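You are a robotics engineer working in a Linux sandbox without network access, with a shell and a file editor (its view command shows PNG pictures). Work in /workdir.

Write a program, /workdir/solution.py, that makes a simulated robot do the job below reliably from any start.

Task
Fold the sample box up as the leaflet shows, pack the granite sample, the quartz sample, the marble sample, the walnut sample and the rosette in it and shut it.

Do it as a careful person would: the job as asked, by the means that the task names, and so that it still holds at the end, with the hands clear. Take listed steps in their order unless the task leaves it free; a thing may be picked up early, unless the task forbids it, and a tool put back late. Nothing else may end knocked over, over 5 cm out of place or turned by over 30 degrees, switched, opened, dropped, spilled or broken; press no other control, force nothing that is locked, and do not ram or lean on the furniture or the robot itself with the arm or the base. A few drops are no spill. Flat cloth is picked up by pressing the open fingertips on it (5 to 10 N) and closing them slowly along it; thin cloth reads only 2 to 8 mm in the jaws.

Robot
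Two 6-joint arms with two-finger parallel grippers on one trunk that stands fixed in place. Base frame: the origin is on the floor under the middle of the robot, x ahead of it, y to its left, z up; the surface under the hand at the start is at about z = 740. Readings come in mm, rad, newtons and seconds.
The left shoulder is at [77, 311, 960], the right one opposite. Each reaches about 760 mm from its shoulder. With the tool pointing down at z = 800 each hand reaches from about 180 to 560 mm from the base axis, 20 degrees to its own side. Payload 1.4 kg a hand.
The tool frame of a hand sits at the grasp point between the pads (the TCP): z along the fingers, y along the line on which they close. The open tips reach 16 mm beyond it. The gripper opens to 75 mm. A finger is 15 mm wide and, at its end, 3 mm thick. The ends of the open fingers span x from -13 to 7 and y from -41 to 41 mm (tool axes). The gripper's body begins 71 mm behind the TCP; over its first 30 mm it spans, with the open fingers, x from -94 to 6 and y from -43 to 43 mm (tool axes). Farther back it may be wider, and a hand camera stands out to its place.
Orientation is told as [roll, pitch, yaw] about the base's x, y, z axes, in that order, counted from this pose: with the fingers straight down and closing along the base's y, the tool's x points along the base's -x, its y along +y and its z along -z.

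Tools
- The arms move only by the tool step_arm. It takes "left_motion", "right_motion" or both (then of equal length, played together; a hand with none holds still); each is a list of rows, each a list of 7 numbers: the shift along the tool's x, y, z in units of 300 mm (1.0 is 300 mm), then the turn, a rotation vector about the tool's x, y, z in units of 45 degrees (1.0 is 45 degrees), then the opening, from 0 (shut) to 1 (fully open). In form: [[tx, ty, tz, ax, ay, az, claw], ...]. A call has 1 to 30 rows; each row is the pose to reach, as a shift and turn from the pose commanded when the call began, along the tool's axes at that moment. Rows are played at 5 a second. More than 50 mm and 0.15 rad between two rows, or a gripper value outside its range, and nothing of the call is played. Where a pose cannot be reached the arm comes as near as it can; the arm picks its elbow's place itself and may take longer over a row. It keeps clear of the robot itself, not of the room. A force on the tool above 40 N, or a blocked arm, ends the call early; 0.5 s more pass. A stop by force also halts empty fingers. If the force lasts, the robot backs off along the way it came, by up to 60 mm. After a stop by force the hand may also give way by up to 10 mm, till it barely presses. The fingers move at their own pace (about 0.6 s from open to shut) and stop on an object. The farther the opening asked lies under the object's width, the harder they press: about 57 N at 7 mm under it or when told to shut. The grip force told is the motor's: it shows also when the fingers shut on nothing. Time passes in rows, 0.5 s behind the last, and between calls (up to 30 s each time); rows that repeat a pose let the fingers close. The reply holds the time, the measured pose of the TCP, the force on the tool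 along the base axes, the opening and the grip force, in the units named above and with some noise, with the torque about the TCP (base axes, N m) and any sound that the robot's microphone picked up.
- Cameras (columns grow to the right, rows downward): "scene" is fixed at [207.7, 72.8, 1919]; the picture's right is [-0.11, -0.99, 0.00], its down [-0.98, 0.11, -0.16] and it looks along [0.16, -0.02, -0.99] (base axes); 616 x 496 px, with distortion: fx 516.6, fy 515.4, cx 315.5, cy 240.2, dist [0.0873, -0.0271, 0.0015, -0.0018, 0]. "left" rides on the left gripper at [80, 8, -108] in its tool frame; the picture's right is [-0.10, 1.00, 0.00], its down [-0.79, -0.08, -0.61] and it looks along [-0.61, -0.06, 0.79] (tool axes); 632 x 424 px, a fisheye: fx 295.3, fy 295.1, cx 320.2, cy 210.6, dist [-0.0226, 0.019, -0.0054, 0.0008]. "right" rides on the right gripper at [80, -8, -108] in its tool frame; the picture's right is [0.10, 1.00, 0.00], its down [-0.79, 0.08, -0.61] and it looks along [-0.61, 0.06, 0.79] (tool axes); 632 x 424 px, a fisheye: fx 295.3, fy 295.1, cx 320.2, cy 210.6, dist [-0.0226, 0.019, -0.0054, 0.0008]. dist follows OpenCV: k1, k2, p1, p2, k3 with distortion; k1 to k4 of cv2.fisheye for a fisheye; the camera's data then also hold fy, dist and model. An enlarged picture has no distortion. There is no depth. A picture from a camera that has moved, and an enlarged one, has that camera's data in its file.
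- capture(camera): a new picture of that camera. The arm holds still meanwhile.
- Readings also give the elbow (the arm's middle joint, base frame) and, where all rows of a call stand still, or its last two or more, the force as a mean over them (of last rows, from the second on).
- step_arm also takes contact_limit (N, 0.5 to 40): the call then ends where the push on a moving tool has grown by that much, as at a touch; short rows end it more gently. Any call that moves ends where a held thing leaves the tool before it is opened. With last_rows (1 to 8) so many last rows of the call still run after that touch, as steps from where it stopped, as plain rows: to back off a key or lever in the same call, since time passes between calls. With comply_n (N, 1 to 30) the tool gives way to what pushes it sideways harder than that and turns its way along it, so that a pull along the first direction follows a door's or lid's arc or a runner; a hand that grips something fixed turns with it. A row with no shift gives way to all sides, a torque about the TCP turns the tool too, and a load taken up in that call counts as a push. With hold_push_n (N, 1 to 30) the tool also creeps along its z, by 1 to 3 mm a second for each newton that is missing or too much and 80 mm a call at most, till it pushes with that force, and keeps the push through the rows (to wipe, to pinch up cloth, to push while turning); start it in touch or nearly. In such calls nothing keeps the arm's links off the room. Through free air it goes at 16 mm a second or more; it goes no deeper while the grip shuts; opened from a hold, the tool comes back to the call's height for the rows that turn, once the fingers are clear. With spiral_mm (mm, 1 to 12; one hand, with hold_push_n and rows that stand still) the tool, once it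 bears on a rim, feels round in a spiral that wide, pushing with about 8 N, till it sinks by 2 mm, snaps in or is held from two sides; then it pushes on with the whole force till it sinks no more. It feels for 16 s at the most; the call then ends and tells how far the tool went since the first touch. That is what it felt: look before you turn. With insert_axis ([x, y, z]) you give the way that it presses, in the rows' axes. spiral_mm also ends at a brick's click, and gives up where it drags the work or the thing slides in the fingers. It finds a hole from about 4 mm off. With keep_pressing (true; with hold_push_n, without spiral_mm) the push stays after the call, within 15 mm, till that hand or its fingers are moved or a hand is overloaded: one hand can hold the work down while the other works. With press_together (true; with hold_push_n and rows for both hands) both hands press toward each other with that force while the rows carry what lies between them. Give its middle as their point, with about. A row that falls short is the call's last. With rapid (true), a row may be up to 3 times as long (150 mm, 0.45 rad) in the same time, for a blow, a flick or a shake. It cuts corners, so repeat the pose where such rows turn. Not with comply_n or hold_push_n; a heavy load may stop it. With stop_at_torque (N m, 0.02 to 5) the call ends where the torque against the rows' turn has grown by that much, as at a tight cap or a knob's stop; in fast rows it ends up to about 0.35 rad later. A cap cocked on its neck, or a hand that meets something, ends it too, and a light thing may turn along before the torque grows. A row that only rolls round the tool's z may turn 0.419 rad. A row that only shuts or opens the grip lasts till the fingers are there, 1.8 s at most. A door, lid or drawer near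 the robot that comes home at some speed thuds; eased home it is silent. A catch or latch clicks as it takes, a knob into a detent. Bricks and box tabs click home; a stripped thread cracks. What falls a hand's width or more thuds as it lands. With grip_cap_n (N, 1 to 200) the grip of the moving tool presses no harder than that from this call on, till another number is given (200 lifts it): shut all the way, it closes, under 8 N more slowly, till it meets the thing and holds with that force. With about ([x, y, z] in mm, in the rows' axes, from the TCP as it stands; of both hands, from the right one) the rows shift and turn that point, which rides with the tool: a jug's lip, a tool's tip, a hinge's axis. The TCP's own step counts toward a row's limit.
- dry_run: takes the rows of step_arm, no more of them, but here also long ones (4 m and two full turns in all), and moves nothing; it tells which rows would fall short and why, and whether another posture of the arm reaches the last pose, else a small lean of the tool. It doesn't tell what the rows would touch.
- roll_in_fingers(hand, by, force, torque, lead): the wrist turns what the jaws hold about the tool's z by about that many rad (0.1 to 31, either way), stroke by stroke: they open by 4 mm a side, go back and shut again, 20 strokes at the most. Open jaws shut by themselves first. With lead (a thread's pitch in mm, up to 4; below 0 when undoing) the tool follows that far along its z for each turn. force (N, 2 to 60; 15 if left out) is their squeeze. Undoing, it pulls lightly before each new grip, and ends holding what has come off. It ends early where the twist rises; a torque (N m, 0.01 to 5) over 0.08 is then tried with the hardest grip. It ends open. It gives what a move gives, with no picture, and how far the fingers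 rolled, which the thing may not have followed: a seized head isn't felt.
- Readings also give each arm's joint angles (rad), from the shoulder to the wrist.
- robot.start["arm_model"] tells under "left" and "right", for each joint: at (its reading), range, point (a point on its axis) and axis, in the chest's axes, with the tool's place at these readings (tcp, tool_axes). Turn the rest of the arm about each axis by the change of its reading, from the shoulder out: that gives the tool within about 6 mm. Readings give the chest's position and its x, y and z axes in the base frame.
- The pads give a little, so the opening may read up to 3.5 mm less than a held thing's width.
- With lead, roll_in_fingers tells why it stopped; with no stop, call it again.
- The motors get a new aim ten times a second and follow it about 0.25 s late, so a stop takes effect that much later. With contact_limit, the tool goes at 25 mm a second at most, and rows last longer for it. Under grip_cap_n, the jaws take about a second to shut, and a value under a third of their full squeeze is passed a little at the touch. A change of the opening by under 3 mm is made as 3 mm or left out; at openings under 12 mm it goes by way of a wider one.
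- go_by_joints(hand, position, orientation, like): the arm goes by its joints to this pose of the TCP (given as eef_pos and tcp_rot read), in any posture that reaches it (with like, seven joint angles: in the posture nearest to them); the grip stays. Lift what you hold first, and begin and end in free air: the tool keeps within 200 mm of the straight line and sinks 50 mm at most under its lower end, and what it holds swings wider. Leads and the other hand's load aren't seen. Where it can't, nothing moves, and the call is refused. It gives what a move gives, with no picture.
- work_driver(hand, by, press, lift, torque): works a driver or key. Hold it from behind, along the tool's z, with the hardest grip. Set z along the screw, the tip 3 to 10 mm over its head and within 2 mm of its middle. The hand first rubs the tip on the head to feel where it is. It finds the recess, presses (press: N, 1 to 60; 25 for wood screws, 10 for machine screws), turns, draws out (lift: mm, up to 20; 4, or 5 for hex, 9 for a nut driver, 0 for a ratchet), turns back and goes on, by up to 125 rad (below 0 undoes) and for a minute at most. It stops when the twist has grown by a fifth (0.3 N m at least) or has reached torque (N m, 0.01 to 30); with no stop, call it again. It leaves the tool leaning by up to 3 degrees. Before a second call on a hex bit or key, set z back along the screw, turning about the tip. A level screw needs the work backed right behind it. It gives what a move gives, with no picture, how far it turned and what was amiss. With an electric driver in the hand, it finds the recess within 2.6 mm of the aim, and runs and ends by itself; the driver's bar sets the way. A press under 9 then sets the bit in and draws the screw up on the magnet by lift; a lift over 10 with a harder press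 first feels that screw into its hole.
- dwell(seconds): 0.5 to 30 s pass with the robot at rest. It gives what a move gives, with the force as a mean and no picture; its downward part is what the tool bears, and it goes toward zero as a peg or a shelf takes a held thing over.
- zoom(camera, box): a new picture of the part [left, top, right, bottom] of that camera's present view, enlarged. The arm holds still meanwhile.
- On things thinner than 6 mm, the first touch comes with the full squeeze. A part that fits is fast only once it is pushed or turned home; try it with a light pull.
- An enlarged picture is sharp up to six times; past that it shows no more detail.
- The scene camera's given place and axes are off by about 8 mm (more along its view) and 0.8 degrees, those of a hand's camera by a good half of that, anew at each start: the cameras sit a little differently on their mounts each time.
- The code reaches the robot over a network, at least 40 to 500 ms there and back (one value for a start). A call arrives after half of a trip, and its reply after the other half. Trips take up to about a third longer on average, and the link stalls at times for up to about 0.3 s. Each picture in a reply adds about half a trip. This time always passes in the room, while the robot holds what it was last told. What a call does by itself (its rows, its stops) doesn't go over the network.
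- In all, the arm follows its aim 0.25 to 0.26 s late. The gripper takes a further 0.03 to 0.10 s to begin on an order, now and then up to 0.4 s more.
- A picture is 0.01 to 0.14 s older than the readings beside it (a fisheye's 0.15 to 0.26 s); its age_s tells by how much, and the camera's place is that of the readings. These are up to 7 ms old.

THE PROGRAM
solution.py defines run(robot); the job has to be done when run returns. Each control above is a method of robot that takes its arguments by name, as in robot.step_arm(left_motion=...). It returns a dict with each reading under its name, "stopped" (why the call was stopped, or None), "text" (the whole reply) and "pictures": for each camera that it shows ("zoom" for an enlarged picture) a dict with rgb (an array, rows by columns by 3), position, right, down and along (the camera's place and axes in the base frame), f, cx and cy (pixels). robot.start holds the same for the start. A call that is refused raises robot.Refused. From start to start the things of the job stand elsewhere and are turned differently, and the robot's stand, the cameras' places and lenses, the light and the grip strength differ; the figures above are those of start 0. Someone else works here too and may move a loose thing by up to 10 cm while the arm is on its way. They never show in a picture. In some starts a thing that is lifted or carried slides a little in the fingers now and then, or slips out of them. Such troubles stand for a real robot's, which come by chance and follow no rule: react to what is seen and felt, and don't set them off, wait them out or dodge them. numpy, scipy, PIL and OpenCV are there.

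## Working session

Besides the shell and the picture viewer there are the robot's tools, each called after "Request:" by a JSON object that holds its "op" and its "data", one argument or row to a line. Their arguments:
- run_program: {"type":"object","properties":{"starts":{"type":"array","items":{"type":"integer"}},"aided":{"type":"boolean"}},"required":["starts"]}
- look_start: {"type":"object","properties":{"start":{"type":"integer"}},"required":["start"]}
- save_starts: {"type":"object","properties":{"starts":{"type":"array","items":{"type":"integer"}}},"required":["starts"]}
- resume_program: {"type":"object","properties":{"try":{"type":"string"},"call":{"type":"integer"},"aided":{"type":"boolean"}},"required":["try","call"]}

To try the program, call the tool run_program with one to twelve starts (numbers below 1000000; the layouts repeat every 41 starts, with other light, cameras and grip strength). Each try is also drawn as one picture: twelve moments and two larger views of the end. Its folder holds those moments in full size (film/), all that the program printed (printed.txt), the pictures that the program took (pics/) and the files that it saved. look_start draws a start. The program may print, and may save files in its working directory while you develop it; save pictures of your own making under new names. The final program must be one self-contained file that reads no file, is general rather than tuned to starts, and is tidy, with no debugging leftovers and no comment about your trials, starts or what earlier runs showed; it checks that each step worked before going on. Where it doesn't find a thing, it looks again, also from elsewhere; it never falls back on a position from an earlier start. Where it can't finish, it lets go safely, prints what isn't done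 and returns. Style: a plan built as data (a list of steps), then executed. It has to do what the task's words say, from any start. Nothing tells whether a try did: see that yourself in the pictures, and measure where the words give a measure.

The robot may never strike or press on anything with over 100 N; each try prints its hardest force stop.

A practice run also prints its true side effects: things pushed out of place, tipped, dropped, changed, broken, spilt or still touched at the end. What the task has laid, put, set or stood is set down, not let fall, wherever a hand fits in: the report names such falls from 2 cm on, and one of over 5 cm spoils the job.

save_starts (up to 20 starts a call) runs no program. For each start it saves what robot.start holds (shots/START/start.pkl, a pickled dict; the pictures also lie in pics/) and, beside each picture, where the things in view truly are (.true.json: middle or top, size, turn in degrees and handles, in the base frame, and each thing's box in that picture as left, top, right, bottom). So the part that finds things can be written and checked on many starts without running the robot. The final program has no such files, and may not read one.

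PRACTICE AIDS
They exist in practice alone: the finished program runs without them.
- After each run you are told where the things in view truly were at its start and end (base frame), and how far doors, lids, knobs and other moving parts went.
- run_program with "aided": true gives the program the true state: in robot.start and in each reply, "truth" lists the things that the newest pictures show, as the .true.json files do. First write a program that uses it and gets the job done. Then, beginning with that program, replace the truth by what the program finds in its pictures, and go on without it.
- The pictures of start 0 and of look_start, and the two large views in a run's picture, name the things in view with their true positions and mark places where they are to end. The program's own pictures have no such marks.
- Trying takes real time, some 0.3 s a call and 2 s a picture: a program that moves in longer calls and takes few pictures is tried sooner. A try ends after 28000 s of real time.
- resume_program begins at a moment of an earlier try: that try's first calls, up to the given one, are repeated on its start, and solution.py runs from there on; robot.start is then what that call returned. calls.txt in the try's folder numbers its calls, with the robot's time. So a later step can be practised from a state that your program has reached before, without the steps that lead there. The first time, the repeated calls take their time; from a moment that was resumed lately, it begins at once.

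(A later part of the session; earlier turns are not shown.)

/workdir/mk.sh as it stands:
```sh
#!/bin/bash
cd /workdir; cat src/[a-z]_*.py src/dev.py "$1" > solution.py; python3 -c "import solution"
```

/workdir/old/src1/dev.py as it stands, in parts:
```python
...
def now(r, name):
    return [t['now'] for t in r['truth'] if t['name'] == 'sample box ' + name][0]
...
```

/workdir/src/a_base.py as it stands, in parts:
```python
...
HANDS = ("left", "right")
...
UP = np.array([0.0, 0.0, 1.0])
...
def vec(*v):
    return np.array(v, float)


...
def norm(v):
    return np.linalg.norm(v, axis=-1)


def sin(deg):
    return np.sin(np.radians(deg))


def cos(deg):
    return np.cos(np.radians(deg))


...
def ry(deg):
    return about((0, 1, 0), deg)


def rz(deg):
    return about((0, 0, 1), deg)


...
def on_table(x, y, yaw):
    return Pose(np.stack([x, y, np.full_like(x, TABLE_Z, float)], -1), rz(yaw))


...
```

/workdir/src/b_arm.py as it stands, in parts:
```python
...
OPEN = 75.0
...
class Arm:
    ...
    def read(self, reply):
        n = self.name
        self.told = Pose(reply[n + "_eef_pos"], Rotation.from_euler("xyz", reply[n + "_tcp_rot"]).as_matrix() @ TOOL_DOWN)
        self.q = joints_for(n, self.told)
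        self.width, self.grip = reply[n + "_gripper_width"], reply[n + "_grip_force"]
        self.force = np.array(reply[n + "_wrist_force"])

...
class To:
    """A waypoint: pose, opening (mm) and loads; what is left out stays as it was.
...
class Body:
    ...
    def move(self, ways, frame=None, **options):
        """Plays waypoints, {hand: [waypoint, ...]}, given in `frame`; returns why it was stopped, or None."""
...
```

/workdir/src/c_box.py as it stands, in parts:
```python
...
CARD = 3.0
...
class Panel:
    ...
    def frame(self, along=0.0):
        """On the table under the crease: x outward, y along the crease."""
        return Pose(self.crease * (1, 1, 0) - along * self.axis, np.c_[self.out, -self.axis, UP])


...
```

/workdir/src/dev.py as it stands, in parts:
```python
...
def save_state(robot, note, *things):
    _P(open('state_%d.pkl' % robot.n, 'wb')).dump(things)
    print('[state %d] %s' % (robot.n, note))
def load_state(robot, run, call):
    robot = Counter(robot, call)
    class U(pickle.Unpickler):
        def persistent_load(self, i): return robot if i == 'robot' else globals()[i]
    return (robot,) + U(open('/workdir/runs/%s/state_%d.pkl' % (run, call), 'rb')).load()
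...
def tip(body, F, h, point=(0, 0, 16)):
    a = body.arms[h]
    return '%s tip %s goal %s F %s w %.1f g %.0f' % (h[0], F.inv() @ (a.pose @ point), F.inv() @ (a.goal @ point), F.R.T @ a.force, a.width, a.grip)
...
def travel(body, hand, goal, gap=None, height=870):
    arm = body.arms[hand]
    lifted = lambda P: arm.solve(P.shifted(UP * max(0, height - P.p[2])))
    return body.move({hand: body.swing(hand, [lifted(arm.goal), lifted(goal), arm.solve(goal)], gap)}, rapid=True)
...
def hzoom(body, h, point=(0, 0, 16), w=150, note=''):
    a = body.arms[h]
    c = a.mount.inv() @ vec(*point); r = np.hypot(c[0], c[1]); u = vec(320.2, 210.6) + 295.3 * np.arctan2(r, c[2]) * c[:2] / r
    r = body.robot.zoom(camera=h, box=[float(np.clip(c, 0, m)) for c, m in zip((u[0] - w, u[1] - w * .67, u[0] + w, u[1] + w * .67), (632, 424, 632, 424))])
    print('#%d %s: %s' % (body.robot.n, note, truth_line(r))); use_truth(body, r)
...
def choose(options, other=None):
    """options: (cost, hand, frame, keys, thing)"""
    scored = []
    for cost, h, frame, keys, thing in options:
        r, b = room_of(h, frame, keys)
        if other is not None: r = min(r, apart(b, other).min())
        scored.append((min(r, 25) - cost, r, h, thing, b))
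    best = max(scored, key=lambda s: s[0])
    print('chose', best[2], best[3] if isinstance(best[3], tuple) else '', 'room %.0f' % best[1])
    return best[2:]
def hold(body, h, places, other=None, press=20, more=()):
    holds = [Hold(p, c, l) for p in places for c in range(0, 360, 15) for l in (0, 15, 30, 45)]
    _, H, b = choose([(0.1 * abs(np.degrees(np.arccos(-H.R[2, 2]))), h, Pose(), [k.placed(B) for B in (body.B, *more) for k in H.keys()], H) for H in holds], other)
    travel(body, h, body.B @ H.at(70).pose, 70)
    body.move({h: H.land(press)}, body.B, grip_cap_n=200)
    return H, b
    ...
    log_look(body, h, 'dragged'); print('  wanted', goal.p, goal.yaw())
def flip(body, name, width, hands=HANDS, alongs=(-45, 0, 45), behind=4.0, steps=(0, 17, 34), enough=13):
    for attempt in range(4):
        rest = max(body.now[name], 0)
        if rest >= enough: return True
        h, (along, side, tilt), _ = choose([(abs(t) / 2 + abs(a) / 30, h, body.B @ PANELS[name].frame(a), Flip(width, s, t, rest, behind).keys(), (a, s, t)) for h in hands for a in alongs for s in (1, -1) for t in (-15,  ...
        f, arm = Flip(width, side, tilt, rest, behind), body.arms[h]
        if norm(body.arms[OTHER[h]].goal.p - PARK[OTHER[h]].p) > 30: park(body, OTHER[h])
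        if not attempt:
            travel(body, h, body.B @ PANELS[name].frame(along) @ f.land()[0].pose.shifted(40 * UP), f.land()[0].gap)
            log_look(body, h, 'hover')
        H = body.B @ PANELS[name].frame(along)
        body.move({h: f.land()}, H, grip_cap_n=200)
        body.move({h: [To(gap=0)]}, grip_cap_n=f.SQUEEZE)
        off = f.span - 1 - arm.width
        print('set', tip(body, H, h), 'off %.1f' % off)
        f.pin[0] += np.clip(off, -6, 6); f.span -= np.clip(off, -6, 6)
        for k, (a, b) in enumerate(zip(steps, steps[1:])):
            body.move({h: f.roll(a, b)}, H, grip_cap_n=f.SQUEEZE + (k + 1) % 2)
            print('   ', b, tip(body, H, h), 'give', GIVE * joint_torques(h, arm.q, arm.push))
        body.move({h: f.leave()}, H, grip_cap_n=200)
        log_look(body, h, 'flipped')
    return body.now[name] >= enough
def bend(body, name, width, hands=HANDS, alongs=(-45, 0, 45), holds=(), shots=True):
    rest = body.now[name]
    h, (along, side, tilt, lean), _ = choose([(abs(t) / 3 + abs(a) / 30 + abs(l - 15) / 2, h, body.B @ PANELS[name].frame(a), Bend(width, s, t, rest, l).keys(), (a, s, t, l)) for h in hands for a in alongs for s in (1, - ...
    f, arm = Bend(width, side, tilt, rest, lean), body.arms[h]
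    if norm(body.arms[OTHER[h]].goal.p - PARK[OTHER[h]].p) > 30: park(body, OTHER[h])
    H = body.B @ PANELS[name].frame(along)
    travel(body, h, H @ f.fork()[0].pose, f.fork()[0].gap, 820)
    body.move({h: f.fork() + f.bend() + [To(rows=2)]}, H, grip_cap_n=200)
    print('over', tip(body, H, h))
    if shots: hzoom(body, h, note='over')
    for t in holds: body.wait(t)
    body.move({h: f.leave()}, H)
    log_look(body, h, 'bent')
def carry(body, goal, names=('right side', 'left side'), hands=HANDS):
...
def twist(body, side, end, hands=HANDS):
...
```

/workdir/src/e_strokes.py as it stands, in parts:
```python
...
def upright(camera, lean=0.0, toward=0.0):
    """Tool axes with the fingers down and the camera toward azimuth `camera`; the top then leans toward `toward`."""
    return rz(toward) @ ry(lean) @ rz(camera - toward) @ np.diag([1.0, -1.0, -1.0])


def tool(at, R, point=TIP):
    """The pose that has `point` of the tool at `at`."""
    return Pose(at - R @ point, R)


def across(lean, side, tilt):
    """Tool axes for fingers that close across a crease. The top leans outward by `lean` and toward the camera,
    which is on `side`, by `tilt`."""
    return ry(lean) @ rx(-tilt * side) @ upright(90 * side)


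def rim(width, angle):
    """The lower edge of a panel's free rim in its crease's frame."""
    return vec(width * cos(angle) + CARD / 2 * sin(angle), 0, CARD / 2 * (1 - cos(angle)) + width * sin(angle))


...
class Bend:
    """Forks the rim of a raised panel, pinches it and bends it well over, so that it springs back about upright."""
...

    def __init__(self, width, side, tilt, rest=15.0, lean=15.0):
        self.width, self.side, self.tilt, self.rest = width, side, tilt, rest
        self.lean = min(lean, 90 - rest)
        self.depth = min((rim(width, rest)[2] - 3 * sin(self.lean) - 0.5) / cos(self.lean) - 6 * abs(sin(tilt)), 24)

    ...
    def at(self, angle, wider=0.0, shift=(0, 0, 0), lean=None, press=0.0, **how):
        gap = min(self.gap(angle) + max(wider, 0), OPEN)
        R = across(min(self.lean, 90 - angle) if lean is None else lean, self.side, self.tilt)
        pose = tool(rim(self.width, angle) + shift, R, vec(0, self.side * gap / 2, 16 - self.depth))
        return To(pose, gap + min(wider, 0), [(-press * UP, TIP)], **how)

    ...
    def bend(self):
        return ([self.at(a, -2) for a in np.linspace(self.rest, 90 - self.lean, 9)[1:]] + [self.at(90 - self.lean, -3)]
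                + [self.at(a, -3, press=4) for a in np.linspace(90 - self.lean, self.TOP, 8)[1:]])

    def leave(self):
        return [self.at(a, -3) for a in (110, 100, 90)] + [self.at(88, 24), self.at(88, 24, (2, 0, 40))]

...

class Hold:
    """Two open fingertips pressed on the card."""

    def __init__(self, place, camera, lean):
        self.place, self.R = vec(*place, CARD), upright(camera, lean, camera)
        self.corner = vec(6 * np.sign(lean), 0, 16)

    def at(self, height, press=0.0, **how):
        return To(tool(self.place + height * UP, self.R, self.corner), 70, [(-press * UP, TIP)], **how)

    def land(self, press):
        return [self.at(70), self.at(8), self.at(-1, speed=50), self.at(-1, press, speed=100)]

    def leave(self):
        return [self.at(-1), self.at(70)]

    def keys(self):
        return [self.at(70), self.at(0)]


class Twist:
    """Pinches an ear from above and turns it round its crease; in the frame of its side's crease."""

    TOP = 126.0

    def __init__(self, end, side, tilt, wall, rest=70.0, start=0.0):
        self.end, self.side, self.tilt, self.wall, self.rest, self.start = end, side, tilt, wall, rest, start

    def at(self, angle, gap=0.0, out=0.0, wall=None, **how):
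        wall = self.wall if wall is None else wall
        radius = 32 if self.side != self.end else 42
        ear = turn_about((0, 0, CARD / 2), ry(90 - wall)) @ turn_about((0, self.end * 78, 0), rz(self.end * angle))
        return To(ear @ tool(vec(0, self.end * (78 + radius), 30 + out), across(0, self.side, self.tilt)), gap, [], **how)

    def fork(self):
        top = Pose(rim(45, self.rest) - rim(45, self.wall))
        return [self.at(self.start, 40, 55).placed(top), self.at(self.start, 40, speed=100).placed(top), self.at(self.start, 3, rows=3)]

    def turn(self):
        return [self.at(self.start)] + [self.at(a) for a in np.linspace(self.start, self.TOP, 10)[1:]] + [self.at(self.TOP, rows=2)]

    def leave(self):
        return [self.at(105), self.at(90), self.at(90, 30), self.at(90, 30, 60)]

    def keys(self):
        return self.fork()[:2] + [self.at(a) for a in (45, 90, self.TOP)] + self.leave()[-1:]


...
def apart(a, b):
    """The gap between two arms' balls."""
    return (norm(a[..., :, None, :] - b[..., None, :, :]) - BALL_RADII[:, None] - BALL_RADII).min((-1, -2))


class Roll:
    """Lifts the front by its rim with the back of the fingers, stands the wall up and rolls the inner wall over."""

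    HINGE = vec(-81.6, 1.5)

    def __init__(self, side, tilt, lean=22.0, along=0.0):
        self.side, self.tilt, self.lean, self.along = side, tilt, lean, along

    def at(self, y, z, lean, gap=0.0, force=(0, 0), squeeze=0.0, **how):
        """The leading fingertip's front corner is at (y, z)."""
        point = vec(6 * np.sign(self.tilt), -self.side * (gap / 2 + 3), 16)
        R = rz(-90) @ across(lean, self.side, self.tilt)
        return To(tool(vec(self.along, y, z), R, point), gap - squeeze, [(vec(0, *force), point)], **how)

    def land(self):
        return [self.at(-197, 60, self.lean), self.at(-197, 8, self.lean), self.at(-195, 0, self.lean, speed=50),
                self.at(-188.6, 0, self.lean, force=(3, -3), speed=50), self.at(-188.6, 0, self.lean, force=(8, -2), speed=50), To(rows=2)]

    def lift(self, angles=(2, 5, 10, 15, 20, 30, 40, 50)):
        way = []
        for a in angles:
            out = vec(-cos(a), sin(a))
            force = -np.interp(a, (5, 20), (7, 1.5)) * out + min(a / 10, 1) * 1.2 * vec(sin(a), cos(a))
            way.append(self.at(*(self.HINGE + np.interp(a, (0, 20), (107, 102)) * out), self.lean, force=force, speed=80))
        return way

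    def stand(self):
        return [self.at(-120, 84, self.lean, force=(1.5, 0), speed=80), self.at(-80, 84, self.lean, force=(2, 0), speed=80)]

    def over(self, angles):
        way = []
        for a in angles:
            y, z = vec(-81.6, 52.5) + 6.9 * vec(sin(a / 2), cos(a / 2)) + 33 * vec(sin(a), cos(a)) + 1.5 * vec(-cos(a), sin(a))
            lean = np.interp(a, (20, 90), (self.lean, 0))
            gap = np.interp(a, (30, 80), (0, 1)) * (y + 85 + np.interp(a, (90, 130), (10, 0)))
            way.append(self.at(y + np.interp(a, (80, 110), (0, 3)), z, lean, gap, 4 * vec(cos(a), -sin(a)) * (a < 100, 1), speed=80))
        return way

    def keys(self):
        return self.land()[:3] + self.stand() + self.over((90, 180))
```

View /workdir/tmp/a.png

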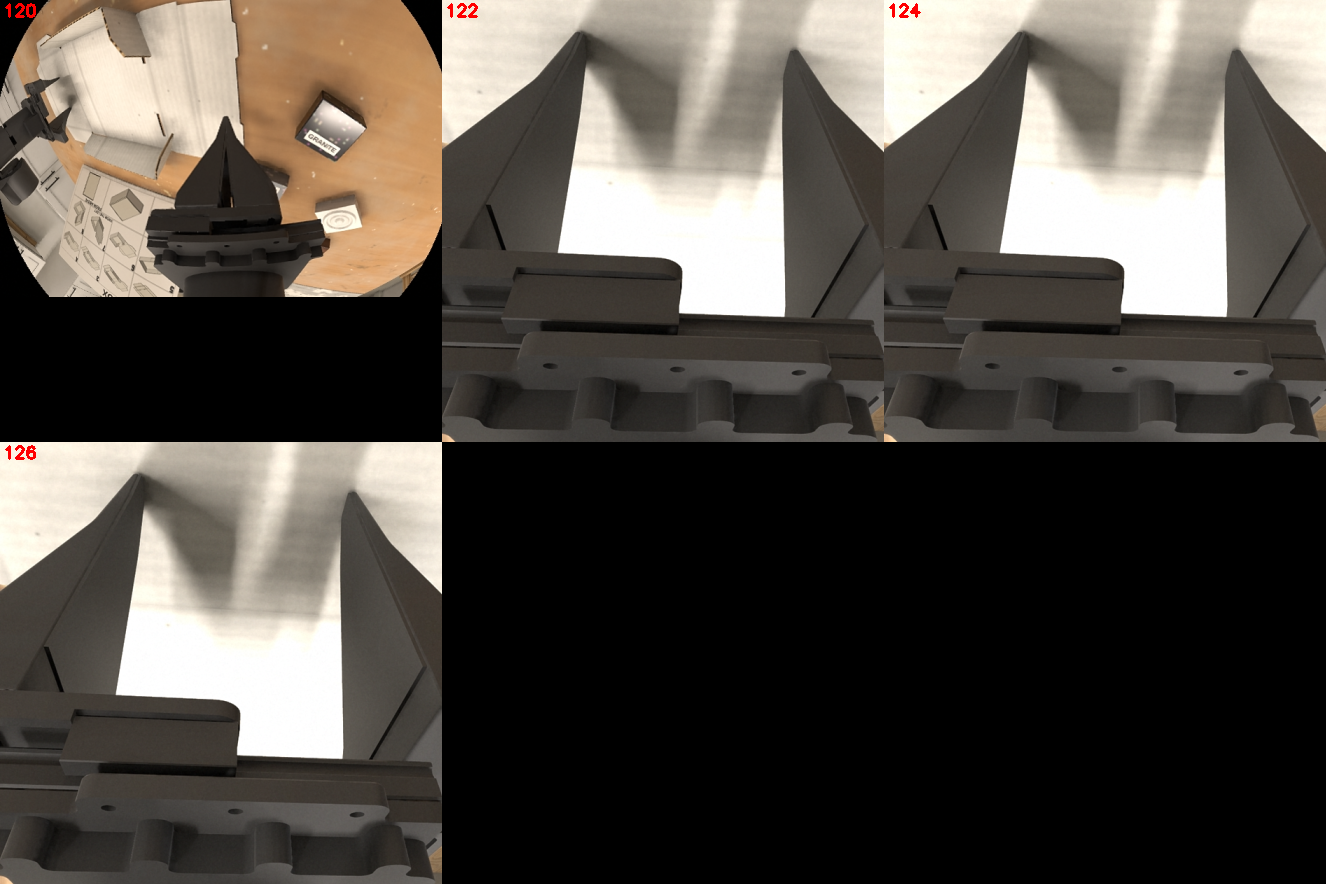

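```bash
cd /workdir; python3 - <<'E'
s=open('src/e_strokes.py').read()
a=s.index('class Roll')
s=s[:a]+'''class Roll:
    """Lifts the front by its rim with a pad, stands the wall up and rolls the inner wall over."""

    HINGE = vec(-81.6, 1.5)

    def __init__(self, side, tilt, lean=15.0, along=0.0):
        self.side, self.tilt, self.lean, self.along = side, tilt, lean, along

    def at(self, y, z, lean, gap=70.0, force=(0, 0), squeeze=0.0, lead=0.0, **how):
        """The trailing pad's tip is at (y, z); with `lead` the leading one's."""
        point = vec(6 * np.sign(self.tilt), self.side * gap * (0.5 - lead), 16)
        R = rz(-90) @ across(lean, self.side, self.tilt)
        return To(tool(vec(self.along, y, z), R, point), gap - squeeze, [(vec(0, *force), point)], **how)

    def land(self):
        return [self.at(-194, 60, self.lean), self.at(-194, 8, self.lean), self.at(-192, 0, self.lean, speed=50),
                self.at(-189.6, 0, self.lean, force=(3, -5), speed=50), self.at(-188.6, 0, self.lean, force=(10, -6), speed=50), To(rows=2)]

    def lift(self, angles=(2, 5, 10, 15, 20, 30, 40, 50)):
        way = []
        for a in angles:
            out = vec(-cos(a), sin(a))
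            force = -np.interp(a, (5, 20), (8, 2)) * out + min(a / 10, 1) * 1.2 * vec(sin(a), cos(a))
            way.append(self.at(*(self.HINGE + np.interp(a, (0, 20), (107, 102)) * out), self.lean, force=force, speed=80))
        return way

    def stand(self):
        return [self.at(-120, 84, self.lean, force=(1.5, 0), speed=80), self.at(-80, 84, self.lean, force=(2, 0), speed=80)]

    def over(self, angles):
        way = []
        for a in angles:
            y, z = vec(-81.6, 52.5) + 6.9 * vec(sin(a / 2), cos(a / 2)) + 33 * vec(sin(a), cos(a)) + 1.5 * vec(-cos(a), sin(a))
            lean = np.interp(a, (20, 90), (self.lean, 0))
            way.append(self.at(y, z, lean, 0, 4 * vec(cos(a), -sin(a)) * (a < 100, 1), speed=80))
        return way

    def keys(self):
        return self.land()[:3] + self.stand() + self.over((90, 180))
'''
open('src/e_strokes.py','w').write(s)
E
cat > exp/e10.py <<'E'
def run(robot):
    robot, body, f, H = load_state(robot, '033_start39', 120)
    f = Roll(f.side, f.tilt)
    B = body.B
    def go(way, note):
        body.move({'left': way}, B); print(tip(body, B, 'left', (0, f.side * body.arms['left'].width / 2, 16))); hzoom(body, 'left', (0, 0, 30), 220, note)
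    go(f.land(), 'landed')
    go(f.lift((2, 5, 10)), '10')
    go(f.lift((15, 20, 30, 40, 50)), '50')
    if body.now['front wall'] < 10: return
    go(f.stand(), 'stand')
    save_state(robot, 'stand', body, f, H)
    for a in ((20, 40, 60), (75, 90), (105, 120), (135, 150)):
        go(f.over(a), str(a[-1]))
    save_state(robot, 'end', body, f, H)
E
./mk.sh exp/e10.py
```

```text
(no output)
```

Request:
{"op": "resume_program", "data": {
  "try": "033_start39",
  "call": 120,
  "aided": true
}}

```text
start 39: the program ran to its end; ended at 291 s after 6 calls; force stops 0; side effects: sample box lid is still touched; picture: runs/034_start39/film.png
truly, at the start (base frame, mm): sample box middle [420.0, -113.0, 741.0], turned -165.0 degrees; granite sample middle [377.0, 186.0, 750.0], turned 70.0 degrees; sample box inside top [420.0, -114.0, 743.0], turned -165.0 degrees; quartz sample middle [477.0, 130.0, 750.0], turned -102.0 degrees; marble sample middle [259.0, 308.0, 750.0], turned 135.0 degrees; walnut sample middle [607.0, 226.0, 749.0], turned -94.0 degrees; rosette middle [506.0, 245.0, 750.0], turned -142.0 degrees; sample box right front ear middle [275.0, -39.0, 741.0], turned to -0.0 degrees (shut 90.0, open 0.0); sample box inner wall middle [378.0, 47.0, 741.0], turned to -0.0 degrees (shut 90.0, open 0.0); sample box right side middle [301.0, -143.0, 741.0], turned to 0.0 degrees (shut 90.0, open 0.0); sample box front wall middle [393.0, -9.0, 741.0], turned to -0.0 degrees (shut 90.0, open 0.0); sample box wall top middle [386.0, 19.0, 741.0], turned to -0.0 degrees (shut 90.0, open 0.0); sample box left front ear middle [511.0, 22.0, 741.0], turned to -0.0 degrees (shut 90.0, open 0.0); sample box right back ear middle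 [328.0, -246.0, 741.0], turned to 0.0 degrees (shut 90.0, open 0.0); sample box back wall middle [447.0, -216.0, 741.0], turned to -0.0 degrees (shut 90.0, open 0.0); sample box left side middle [538.0, -82.0, 741.0], turned to 0.0 degrees (shut 90.0, open 0.0)
truly, at the end (base frame, mm): sample box middle [377.0, -96.0, 742.0], turned -176.0 degrees; granite sample middle [377.0, 186.0, 750.0], turned 70.0 degrees; sample box inside top [377.0, -98.0, 743.0], turned -176.0 degrees; quartz sample middle [480.0, 131.0, 750.0], turned -101.0 degrees; walnut sample middle [607.0, 226.0, 749.0], turned -94.0 degrees; rosette middle [506.0, 245.0, 750.0], turned -142.0 degrees; sample box lid middle [392.0, -305.0, 741.0], turned to 0.0 degrees (shut 90.0, open 0.0); sample box back wall middle [384.0, -203.0, 742.0], turned to -0.1 degrees (shut 90.0, open 0.0); sample box front wall middle [369.0, 11.0, 742.0], turned to 0.4 degrees (shut 90.0, open 0.0); sample box wall top middle [367.0, 40.0, 742.0], turned to -0.1 degrees (shut 90.0, open 0.0); sample box left front ear middle [451.0, 3.0, 774.0], turned to 58.8 degrees (shut 90.0, open 0.0); sample box right front ear middle [291.0, -11.0, 774.0], turned to 63.5 degrees (shut 90.0, open 0.0); sample box right lid wing middle [281.0, -316.0, 742.0], turned to 0.2 degrees (shut 90.0, open 0.0); sample box left lid wing middle [503.0, -300.0, 742.0], turned to 0.4 degrees (shut 90.0, open 0.0); sample box lid flap middle [399.0, -402.0, 742.0], turned to 0.1 degrees (shut 90.0, open 0.0); sample box inner wall middle [365.0, 68.0, 742.0], turned to 0.2 degrees (shut 90.0, open 0.0)
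truly, parts that move: sample box right front ear turns from 90 (shut) to 0 (open) degrees: -0 at the start, -0 to 63.7 on the way, 63.5 at the end; sample box inner wall turns from 90 (shut) to 0 (open) degrees: -0 at the start, -0 to 0.2 on the way, 0.2 at the end; sample box right side turns from 90 (shut) to 0 (open) degrees: 0 at the start, 0 to 72.2 on the way, 72.1 at the end; sample box front wall turns from 90 (shut) to 0 (open) degrees: -0 at the start, -0 to 1.8 on the way, 0.4 at the end; sample box wall top turns from 90 (shut) to 0 (open) degrees: -0 at the start, -0.1 to 0.1 on the way, -0.1 at the end; sample box left front ear turns from 90 (shut) to 0 (open) degrees: -0 at the start, -0 to 59.2 on the way, 58.8 at the end; sample box right back ear turns from 90 (shut) to 0 (open) degrees: 0 at the start, 0 to 0 on the way, 0 at the end; sample box back wall turns from 90 (shut) to 0 (open) degrees: -0 at the start, -0.1 to 2.4 on the way, -0.1 at the end
l tip [  -1.  -182.9    0.2] goal [   0.1 -189.    -0.1] F [  1.6 -10.8   4.8] w 70.8 g 4
#122 landed: box [377, -96, 742] y-176 t0 LFE=59 RFE=64
l tip [  -1.5 -183.    20.1] goal [   0.1 -184.9   19.6] F [-1.2 -6.4 -1.1] w 70.6 g 3
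#124 10: box [377, -96, 747] y-176 t3 LID=1 FW=2 BW=2 LFE=59 RFE=64
l tip [  -0.5 -139.4   79.8] goal [   0.1 -147.2   79.6] F [ 5.1 -4.8  0.5] w 70.0 g 0
#126 50: box [377, -96, 742] y-176 t0 LFE=59 RFE=64
```

```bash
cd /workdir
python3 - <<'E'
s=open('src/e_strokes.py').read()
a=s.index('class Roll')
s=s[:a]+'''class Roll:
    """One finger stands the front wall up and backs it; the other then rolls the inner wall down over the ears."""

    def __init__(self, side, tilt, lean=42.0, along=0.0):
        self.side, self.tilt, self.lean, self.along = side, tilt, lean, along

    def at(self, y, z, lean=None, gap=OPEN, back=(0, 0), lead=(0, 0), squeeze=0.0, speed=80, **how):
        """The backing pad's tip is at (y, z); `back` and `lead` are the two fingers' forces."""
        tips = [vec(6 * np.sign(self.tilt), k * self.side * gap / 2, 16) for k in (1, -1)]
        R = rz(-90) @ across(self.lean if lean is None else lean, self.side, self.tilt)
        return To(tool(vec(self.along, y, z), R, tips[0]), gap - squeeze, [(vec(0, *f), tip) for f, tip in zip((back, lead), tips)], speed, **how)

    def land(self):
        return [self.at(-175, 70), self.at(-160, 15, speed=150), self.at(-146, 3), self.at(-135, 2.5, back=(2, 0), rows=2)]

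    def lift(self):
        return [self.at(-134, 10, back=(2, 1.5)), self.at(-128, 22, back=(2, 2)), self.at(-118, 31, back=(2.5, 2)), self.at(-105, 37, back=(3, 1.5))]

    def stand(self):
        return [self.at(-94, 42, back=(3.5, 1)), self.at(-83, 44, back=(4, 0)), self.at(-83, 44, gap=52, back=(4, 0), rows=3)]

    def over(self, angles):
        way = []
        for a in angles:
            tip = vec(-81.6, 52.5) + 6.9 * vec(sin(a / 2), cos(a / 2)) + 34 * vec(sin(a), cos(a)) + 1.5 * vec(-cos(a), sin(a))
            low = min(np.interp(a, (70, 120, 150), (43, 33, 27)), tip[1])
            d = tip - (-83, low)
            press = np.interp(a, (70, 110), (0, 5))
            way.append(self.at(-83, low, np.degrees(np.arctan2(d[1], d[0])), norm(d), back=(np.interp(a, (90, 150), (4, 0)), 0), lead=(0, -press)))
        return way

    def keys(self):
        return self.land()[:3] + self.stand()[-1:] + self.over((120, 180))
'''
s=s.replace('''def rim(width, angle):
    """The lower edge of a panel's free rim in its crease's frame."""
    return vec(width * cos(angle) + CARD / 2 * sin(angle), 0, CARD / 2 * (1 - cos(angle)) + width * sin(angle))''','''def rim(width, angle, strip=0.0):
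    """The lower edge of a panel's free rim in its crease's frame; a strip behind the crease turns half as far."""
    return vec(0, 0, CARD / 2) + ry(-angle) @ vec(width, 0, -CARD / 2) + (ry(-angle / 2) - np.eye(3)) @ vec(strip, 0, 0)''')
s=s.replace('''    def __init__(self, width, side, tilt, rest=15.0, lean=15.0):
        self.width, self.side, self.tilt, self.rest = width, side, tilt, rest''','''    def __init__(self, width, side, tilt, rest=15.0, lean=15.0, strip=0.0):
        self.width, self.side, self.tilt, self.rest, self.strip = width, side, tilt, rest, strip''')
s=s.replace("pose = tool(rim(self.width, angle) + shift, R,","pose = tool(rim(self.width, angle, self.strip * (angle > self.rest)) + shift, R,")
s=s.replace('''        return [self.at(a, -3) for a in (110, 100, 90)] + [self.at(88, 24), self.at(88, 24, (2, 0, 40))]''','''        return [self.at(a, -3) for a in (105, 90, 75)] + [self.at(75, 24, (8, 0, 0), rows=2), self.at(75, 24, (10, 0, 40))]''')
s=s.replace("    TOP = 126.0\n","    TOP = 110.0\n").replace("[self.at(a) for a in np.linspace(self.start, self.TOP, 10)[1:]] + [self.at(self.TOP, rows=2)]","[self.at(a, speed=np.interp(a, (30, 80), (150, 50))) for a in np.linspace(self.start, self.TOP, 10)[1:]] + [self.at(self.TOP, rows=10)]")
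s=s.replace("[self.at(105), self.at(90), self.at(90, 30), self.at(90, 30, 60)]","[self.at(90), self.at(75), self.at(75, 36, wall=(self.wall + self.rest) / 2, rows=3), self.at(75, 36, 60, wall=(self.wall + self.rest) / 2)]")
a=s.index('class Hold'); b=s.index('class Twist')
s=s[:a]+'''class Hold:
    """The shut fingertips pressed on the card."""

    def __init__(self, place, camera, lean, toward):
        self.place, self.R = vec(*place, CARD), upright(camera, lean, toward)
        self.corner = vec(6, 3, 16) * np.r_[-np.sign(np.round(self.R[2, :2], 2)), 1]

    def at(self, height, press=0.0, **how):
        return To(tool(self.place + height * UP, self.R, self.corner), 0, [(-press * UP, self.corner)], **how)

    def land(self, press):
        return [self.at(80), self.at(8), self.at(-1, speed=50), self.at(-1, press, speed=100)]

    def leave(self):
        return [self.at(-1), self.at(80)]

    def keys(self):
        return [self.at(80), self.at(0)]


'''+s[b:]
open('src/e_strokes.py','w').write(s)
s=open('src/dev.py').read()
a=s.index('def hold('); b=s.index('def flip(')
s=s[:a]+'''def hold(body, h, places, toward, other=None, press=18):
    holds = [(abs(l - 25) / 5 + abs(t) / 10, Hold(p, c, l, toward + t), (p, c, l, t)) for p in places for c in range(0, 360, 30) for l in (10, 25, 35) for t in (-30, 0, 30)]
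    holds = {k[2]: k for k in holds}
    _, k, b = choose([(c, h, body.B, H.keys(), k) for c, H, k in holds.values()], other)
    H = holds[k][1]
    travel(body, h, body.B @ H.at(80).pose, 0)
    body.move({h: H.land(press)}, body.B, grip_cap_n=200)
    return H
'''+s[b:]
s=s.replace("r = min(r, apart(b, other).min())","r = min(r, apart(b[:, None], other).min() / 2)")
s=s.replace("def bend(body, name, width, hands=HANDS, alongs=(-45, 0, 45), holds=(), shots=True):","def bend(body, name, width, hands=HANDS, alongs=(-45, 0, 45), holds=(), shots=True, strip=0.0):").replace("Bend(width, s, t, rest, l).keys()","Bend(width, s, t, rest, l, strip).keys()").replace("Bend(width, side, tilt, rest, lean), body","Bend(width, side, tilt, rest, lean, strip), body")
open('src/dev.py','w').write(s)
E
cat > exp/e11.py <<'E'
def run(robot):
    robot, body = load_state(robot, '032_start39', 91)
    carry(body, on_table(380, -100, 188))
    if not flip(body, 'inner wall', 49.1, hands=('left',), alongs=(0,), behind=2.5): return
    Bend.TOP = 132
    bend(body, 'inner wall', 49.1, hands=('left',), alongs=(0,), holds=(5,), strip=6.9)
    save_state(robot, 'inner', body)
    twist(body, 'right', 'front')
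    twist(body, 'left', 'front')
    save_state(robot, 'ears', body)
E
./mk.sh exp/e11.py
```

```text
(no output)
```

Request:
{"op": "resume_program", "data": {
  "try": "032_start39",
  "call": 91,
  "aided": true
}}

```text
start 39: the program ran to its end; ended at 327 s after 43 calls; force stops 0; side effects: none; picture: runs/035_start39/film.png
truly, at the start (base frame, mm): sample box middle [420.0, -113.0, 741.0], turned -165.0 degrees; granite sample middle [377.0, 186.0, 750.0], turned 70.0 degrees; sample box inside top [420.0, -114.0, 743.0], turned -165.0 degrees; quartz sample middle [477.0, 130.0, 750.0], turned -102.0 degrees; marble sample middle [259.0, 308.0, 750.0], turned 135.0 degrees; walnut sample middle [607.0, 226.0, 749.0], turned -94.0 degrees; rosette middle [506.0, 245.0, 750.0], turned -142.0 degrees; sample box right front ear middle [275.0, -39.0, 741.0], turned to -0.0 degrees (shut 90.0, open 0.0); sample box inner wall middle [378.0, 47.0, 741.0], turned to -0.0 degrees (shut 90.0, open 0.0); sample box right side middle [301.0, -143.0, 741.0], turned to 0.0 degrees (shut 90.0, open 0.0); sample box front wall middle [393.0, -9.0, 741.0], turned to -0.0 degrees (shut 90.0, open 0.0); sample box wall top middle [386.0, 19.0, 741.0], turned to -0.0 degrees (shut 90.0, open 0.0); sample box left front ear middle [511.0, 22.0, 741.0], turned to -0.0 degrees (shut 90.0, open 0.0); sample box right back ear middle [328.0, -246.0, 741.0], turned to 0.0 degrees (shut 90.0, open 0.0); sample box back wall middle [447.0, -216.0, 741.0], turned to -0.0 degrees (shut 90.0, open 0.0); sample box left side middle [538.0, -82.0, 741.0], turned to 0.0 degrees (shut 90.0, open 0.0)
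truly, at the end (base frame, mm): sample box middle [409.0, -148.0, 742.0], turned -159.0 degrees; granite sample middle [377.0, 186.0, 750.0], turned 70.0 degrees; sample box inside top [410.0, -149.0, 743.0], turned -159.0 degrees; quartz sample middle [477.0, 130.0, 750.0], turned -102.0 degrees; marble sample middle [259.0, 308.0, 750.0], turned 135.0 degrees; walnut sample middle [607.0, 226.0, 749.0], turned -94.0 degrees; rosette middle [506.0, 245.0, 750.0], turned -142.0 degrees; sample box left front ear middle [451.0, -27.0, 773.0], turned to 49.2 degrees (shut 90.0, open 0.0); sample box inner wall middle [354.0, -7.0, 764.0], turned to 64.3 degrees (shut 90.0, open 0.0); sample box wall top middle [360.0, -21.0, 742.0], turned to -1.0 degrees (shut 90.0, open 0.0); sample box front wall middle [370.0, -48.0, 742.0], turned to -0.4 degrees (shut 90.0, open 0.0); sample box left side middle [506.0, -110.0, 766.0], turned to 72.2 degrees (shut 90.0, open 0.0); sample box right front ear middle [299.0, -89.0, 774.0], turned to 55.7 degrees (shut 90.0, open 0.0); sample box right side middle [311.0, -186.0, 766.0], turned to 71.6 degrees (shut 90.0, open 0.0); sample box left back ear middle [545.0, -209.0, 766.0], turned to 0.1 degrees (shut 90.0, open 0.0); sample box back wall middle [448.0, -248.0, 742.0], turned to 0.1 degrees (shut 90.0, open 0.0)
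truly, parts that move: sample box right front ear turns from 90 (shut) to 0 (open) degrees: -0 at the start, -0 to 101.6 on the way, 55.7 at the end; sample box inner wall turns from 90 (shut) to 0 (open) degrees: -0 at the start, -0 to 128.1 on the way, 64.3 at the end; sample box right side turns from 90 (shut) to 0 (open) degrees: 0 at the start, 0 to 89.2 on the way, 71.6 at the end; sample box front wall turns from 90 (shut) to 0 (open) degrees: -0 at the start, -0.4 to 1 on the way, -0.4 at the end; sample box wall top turns from 90 (shut) to 0 (open) degrees: -0 at the start, -1 to 7.7 on the way, -1 at the end; sample box left front ear turns from 90 (shut) to 0 (open) degrees: -0 at the start, -0 to 90.3 on the way, 49.2 at the end; sample box right back ear turns from 90 (shut) to 0 (open) degrees: 0 at the start, 0 to 0 on the way, 0 at the end; sample box back wall turns from 90 (shut) to 0 (open) degrees: -0 at the start, -0.1 to 0.1 on the way, 0.1 at the end
chose right ('left side', 0, -1, 0, 0) room 45
#94 right carried: box [379, -106, 742] y-172 t0 LS=72 RS=71
  box [ 376.6 -101.7  740. ] -171.73651808679216 wanted [ 380. -100.  740.] -172.0
chose left (0, 1, 15) room 27
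#97 left hover: box [379, -106, 742] y-172 t0 RS=71 LS=72
set l tip [28.9  2.8 -2.1] goal [26.5 -5.7  1.9] F [ 0.5 -0.9 23.7] w 48.7 g 12 off -1.1
    17 l tip [25.5 -0.3  6.4] goal [23.1 -5.7 11.2] F [ 0.4  0.6 23.6] w 47.0 g 15 give [-0.   6.7  3.5 -1.2 -0.2 -0.3]
    34 l tip [20.2 -0.2 12.7] goal [19.5 -5.8 18.7] F [ 1.2  1.2 22.3] w 45.6 g 14 give [-0.   6.7  2.7 -9.9  3.4 -2.1]
#103 left flipped: box [379, -105, 742] y-172 t0 IW=10 WT=-1 LS=72 RS=71
chose left (0, 1, 15) room 28
set l tip [29.1 -0.4 -1.8] goal [26.2 -5.7  1.9] F [-2.2 -2.2 21.3] w 47.3 g 12 off -0.2
    17 l tip [25.1 -2.9  6.3] goal [23.3 -5.7 11.1] F [ 0.9  0.9 23.6] w 46.3 g 15 give [-0.   6.7  3.5 -0.8  0.2 -0.2]
    34 l tip [19.6 -3.4 12.4] goal [19.8 -5.8 18.3] F [ 0.8 -0.7 22.3] w 45.2 g 15 give [-0.   6.7  2.8 -9.6  3.7 -2.1]
#109 left flipped: box [378, -103, 742] y-172 t0 IW=17 LS=72 RS=71
chose left (0, -1, -15, 15) room -16
over l tip [-43.6  -9.1  30.4] goal [-28.9  -3.2  35.5] F [6.7 2.3 6.4] w 3.2 g 15
#113 over: box [395, -113, 742] y-169 t0 IW=127 WT=8 RS=70 LS=72
#116 left bent: box [389, -106, 742] y-170 t0 IW=74 WT=1 RS=70 LS=72
[state 116] inner
chose right (1, -15, 90) room 9
#119 right hover: box [389, -106, 742] y-170 t0 RS=70 IW=74 WT=1 LS=72
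#123 twisted: box [384, -120, 742] y-178 t0 RFE=102 RS=89 FW=1 IW=74 WT=1 LS=72
#125 right right front ear: box [384, -121, 742] y-179 t0 RFE=56 RS=72 IW=74 FW=1 WT=1 LS=72
chose left (1, 15, 90) room -24
#128 left hover: box [384, -121, 742] y-179 t0 IW=74 LS=72 FW=1 WT=1 RFE=56 RS=72
#132 twisted: box [414, -147, 742] y-160 t0 LFE=90 FW=1 IW=74 WT=1 LS=90 RFE=56 RS=72
#134 left left front ear: box [409, -148, 742] y-159 t0 LFE=49 IW=64 WT=-1 LS=72 RFE=56 RS=72
[state 134] ears
```

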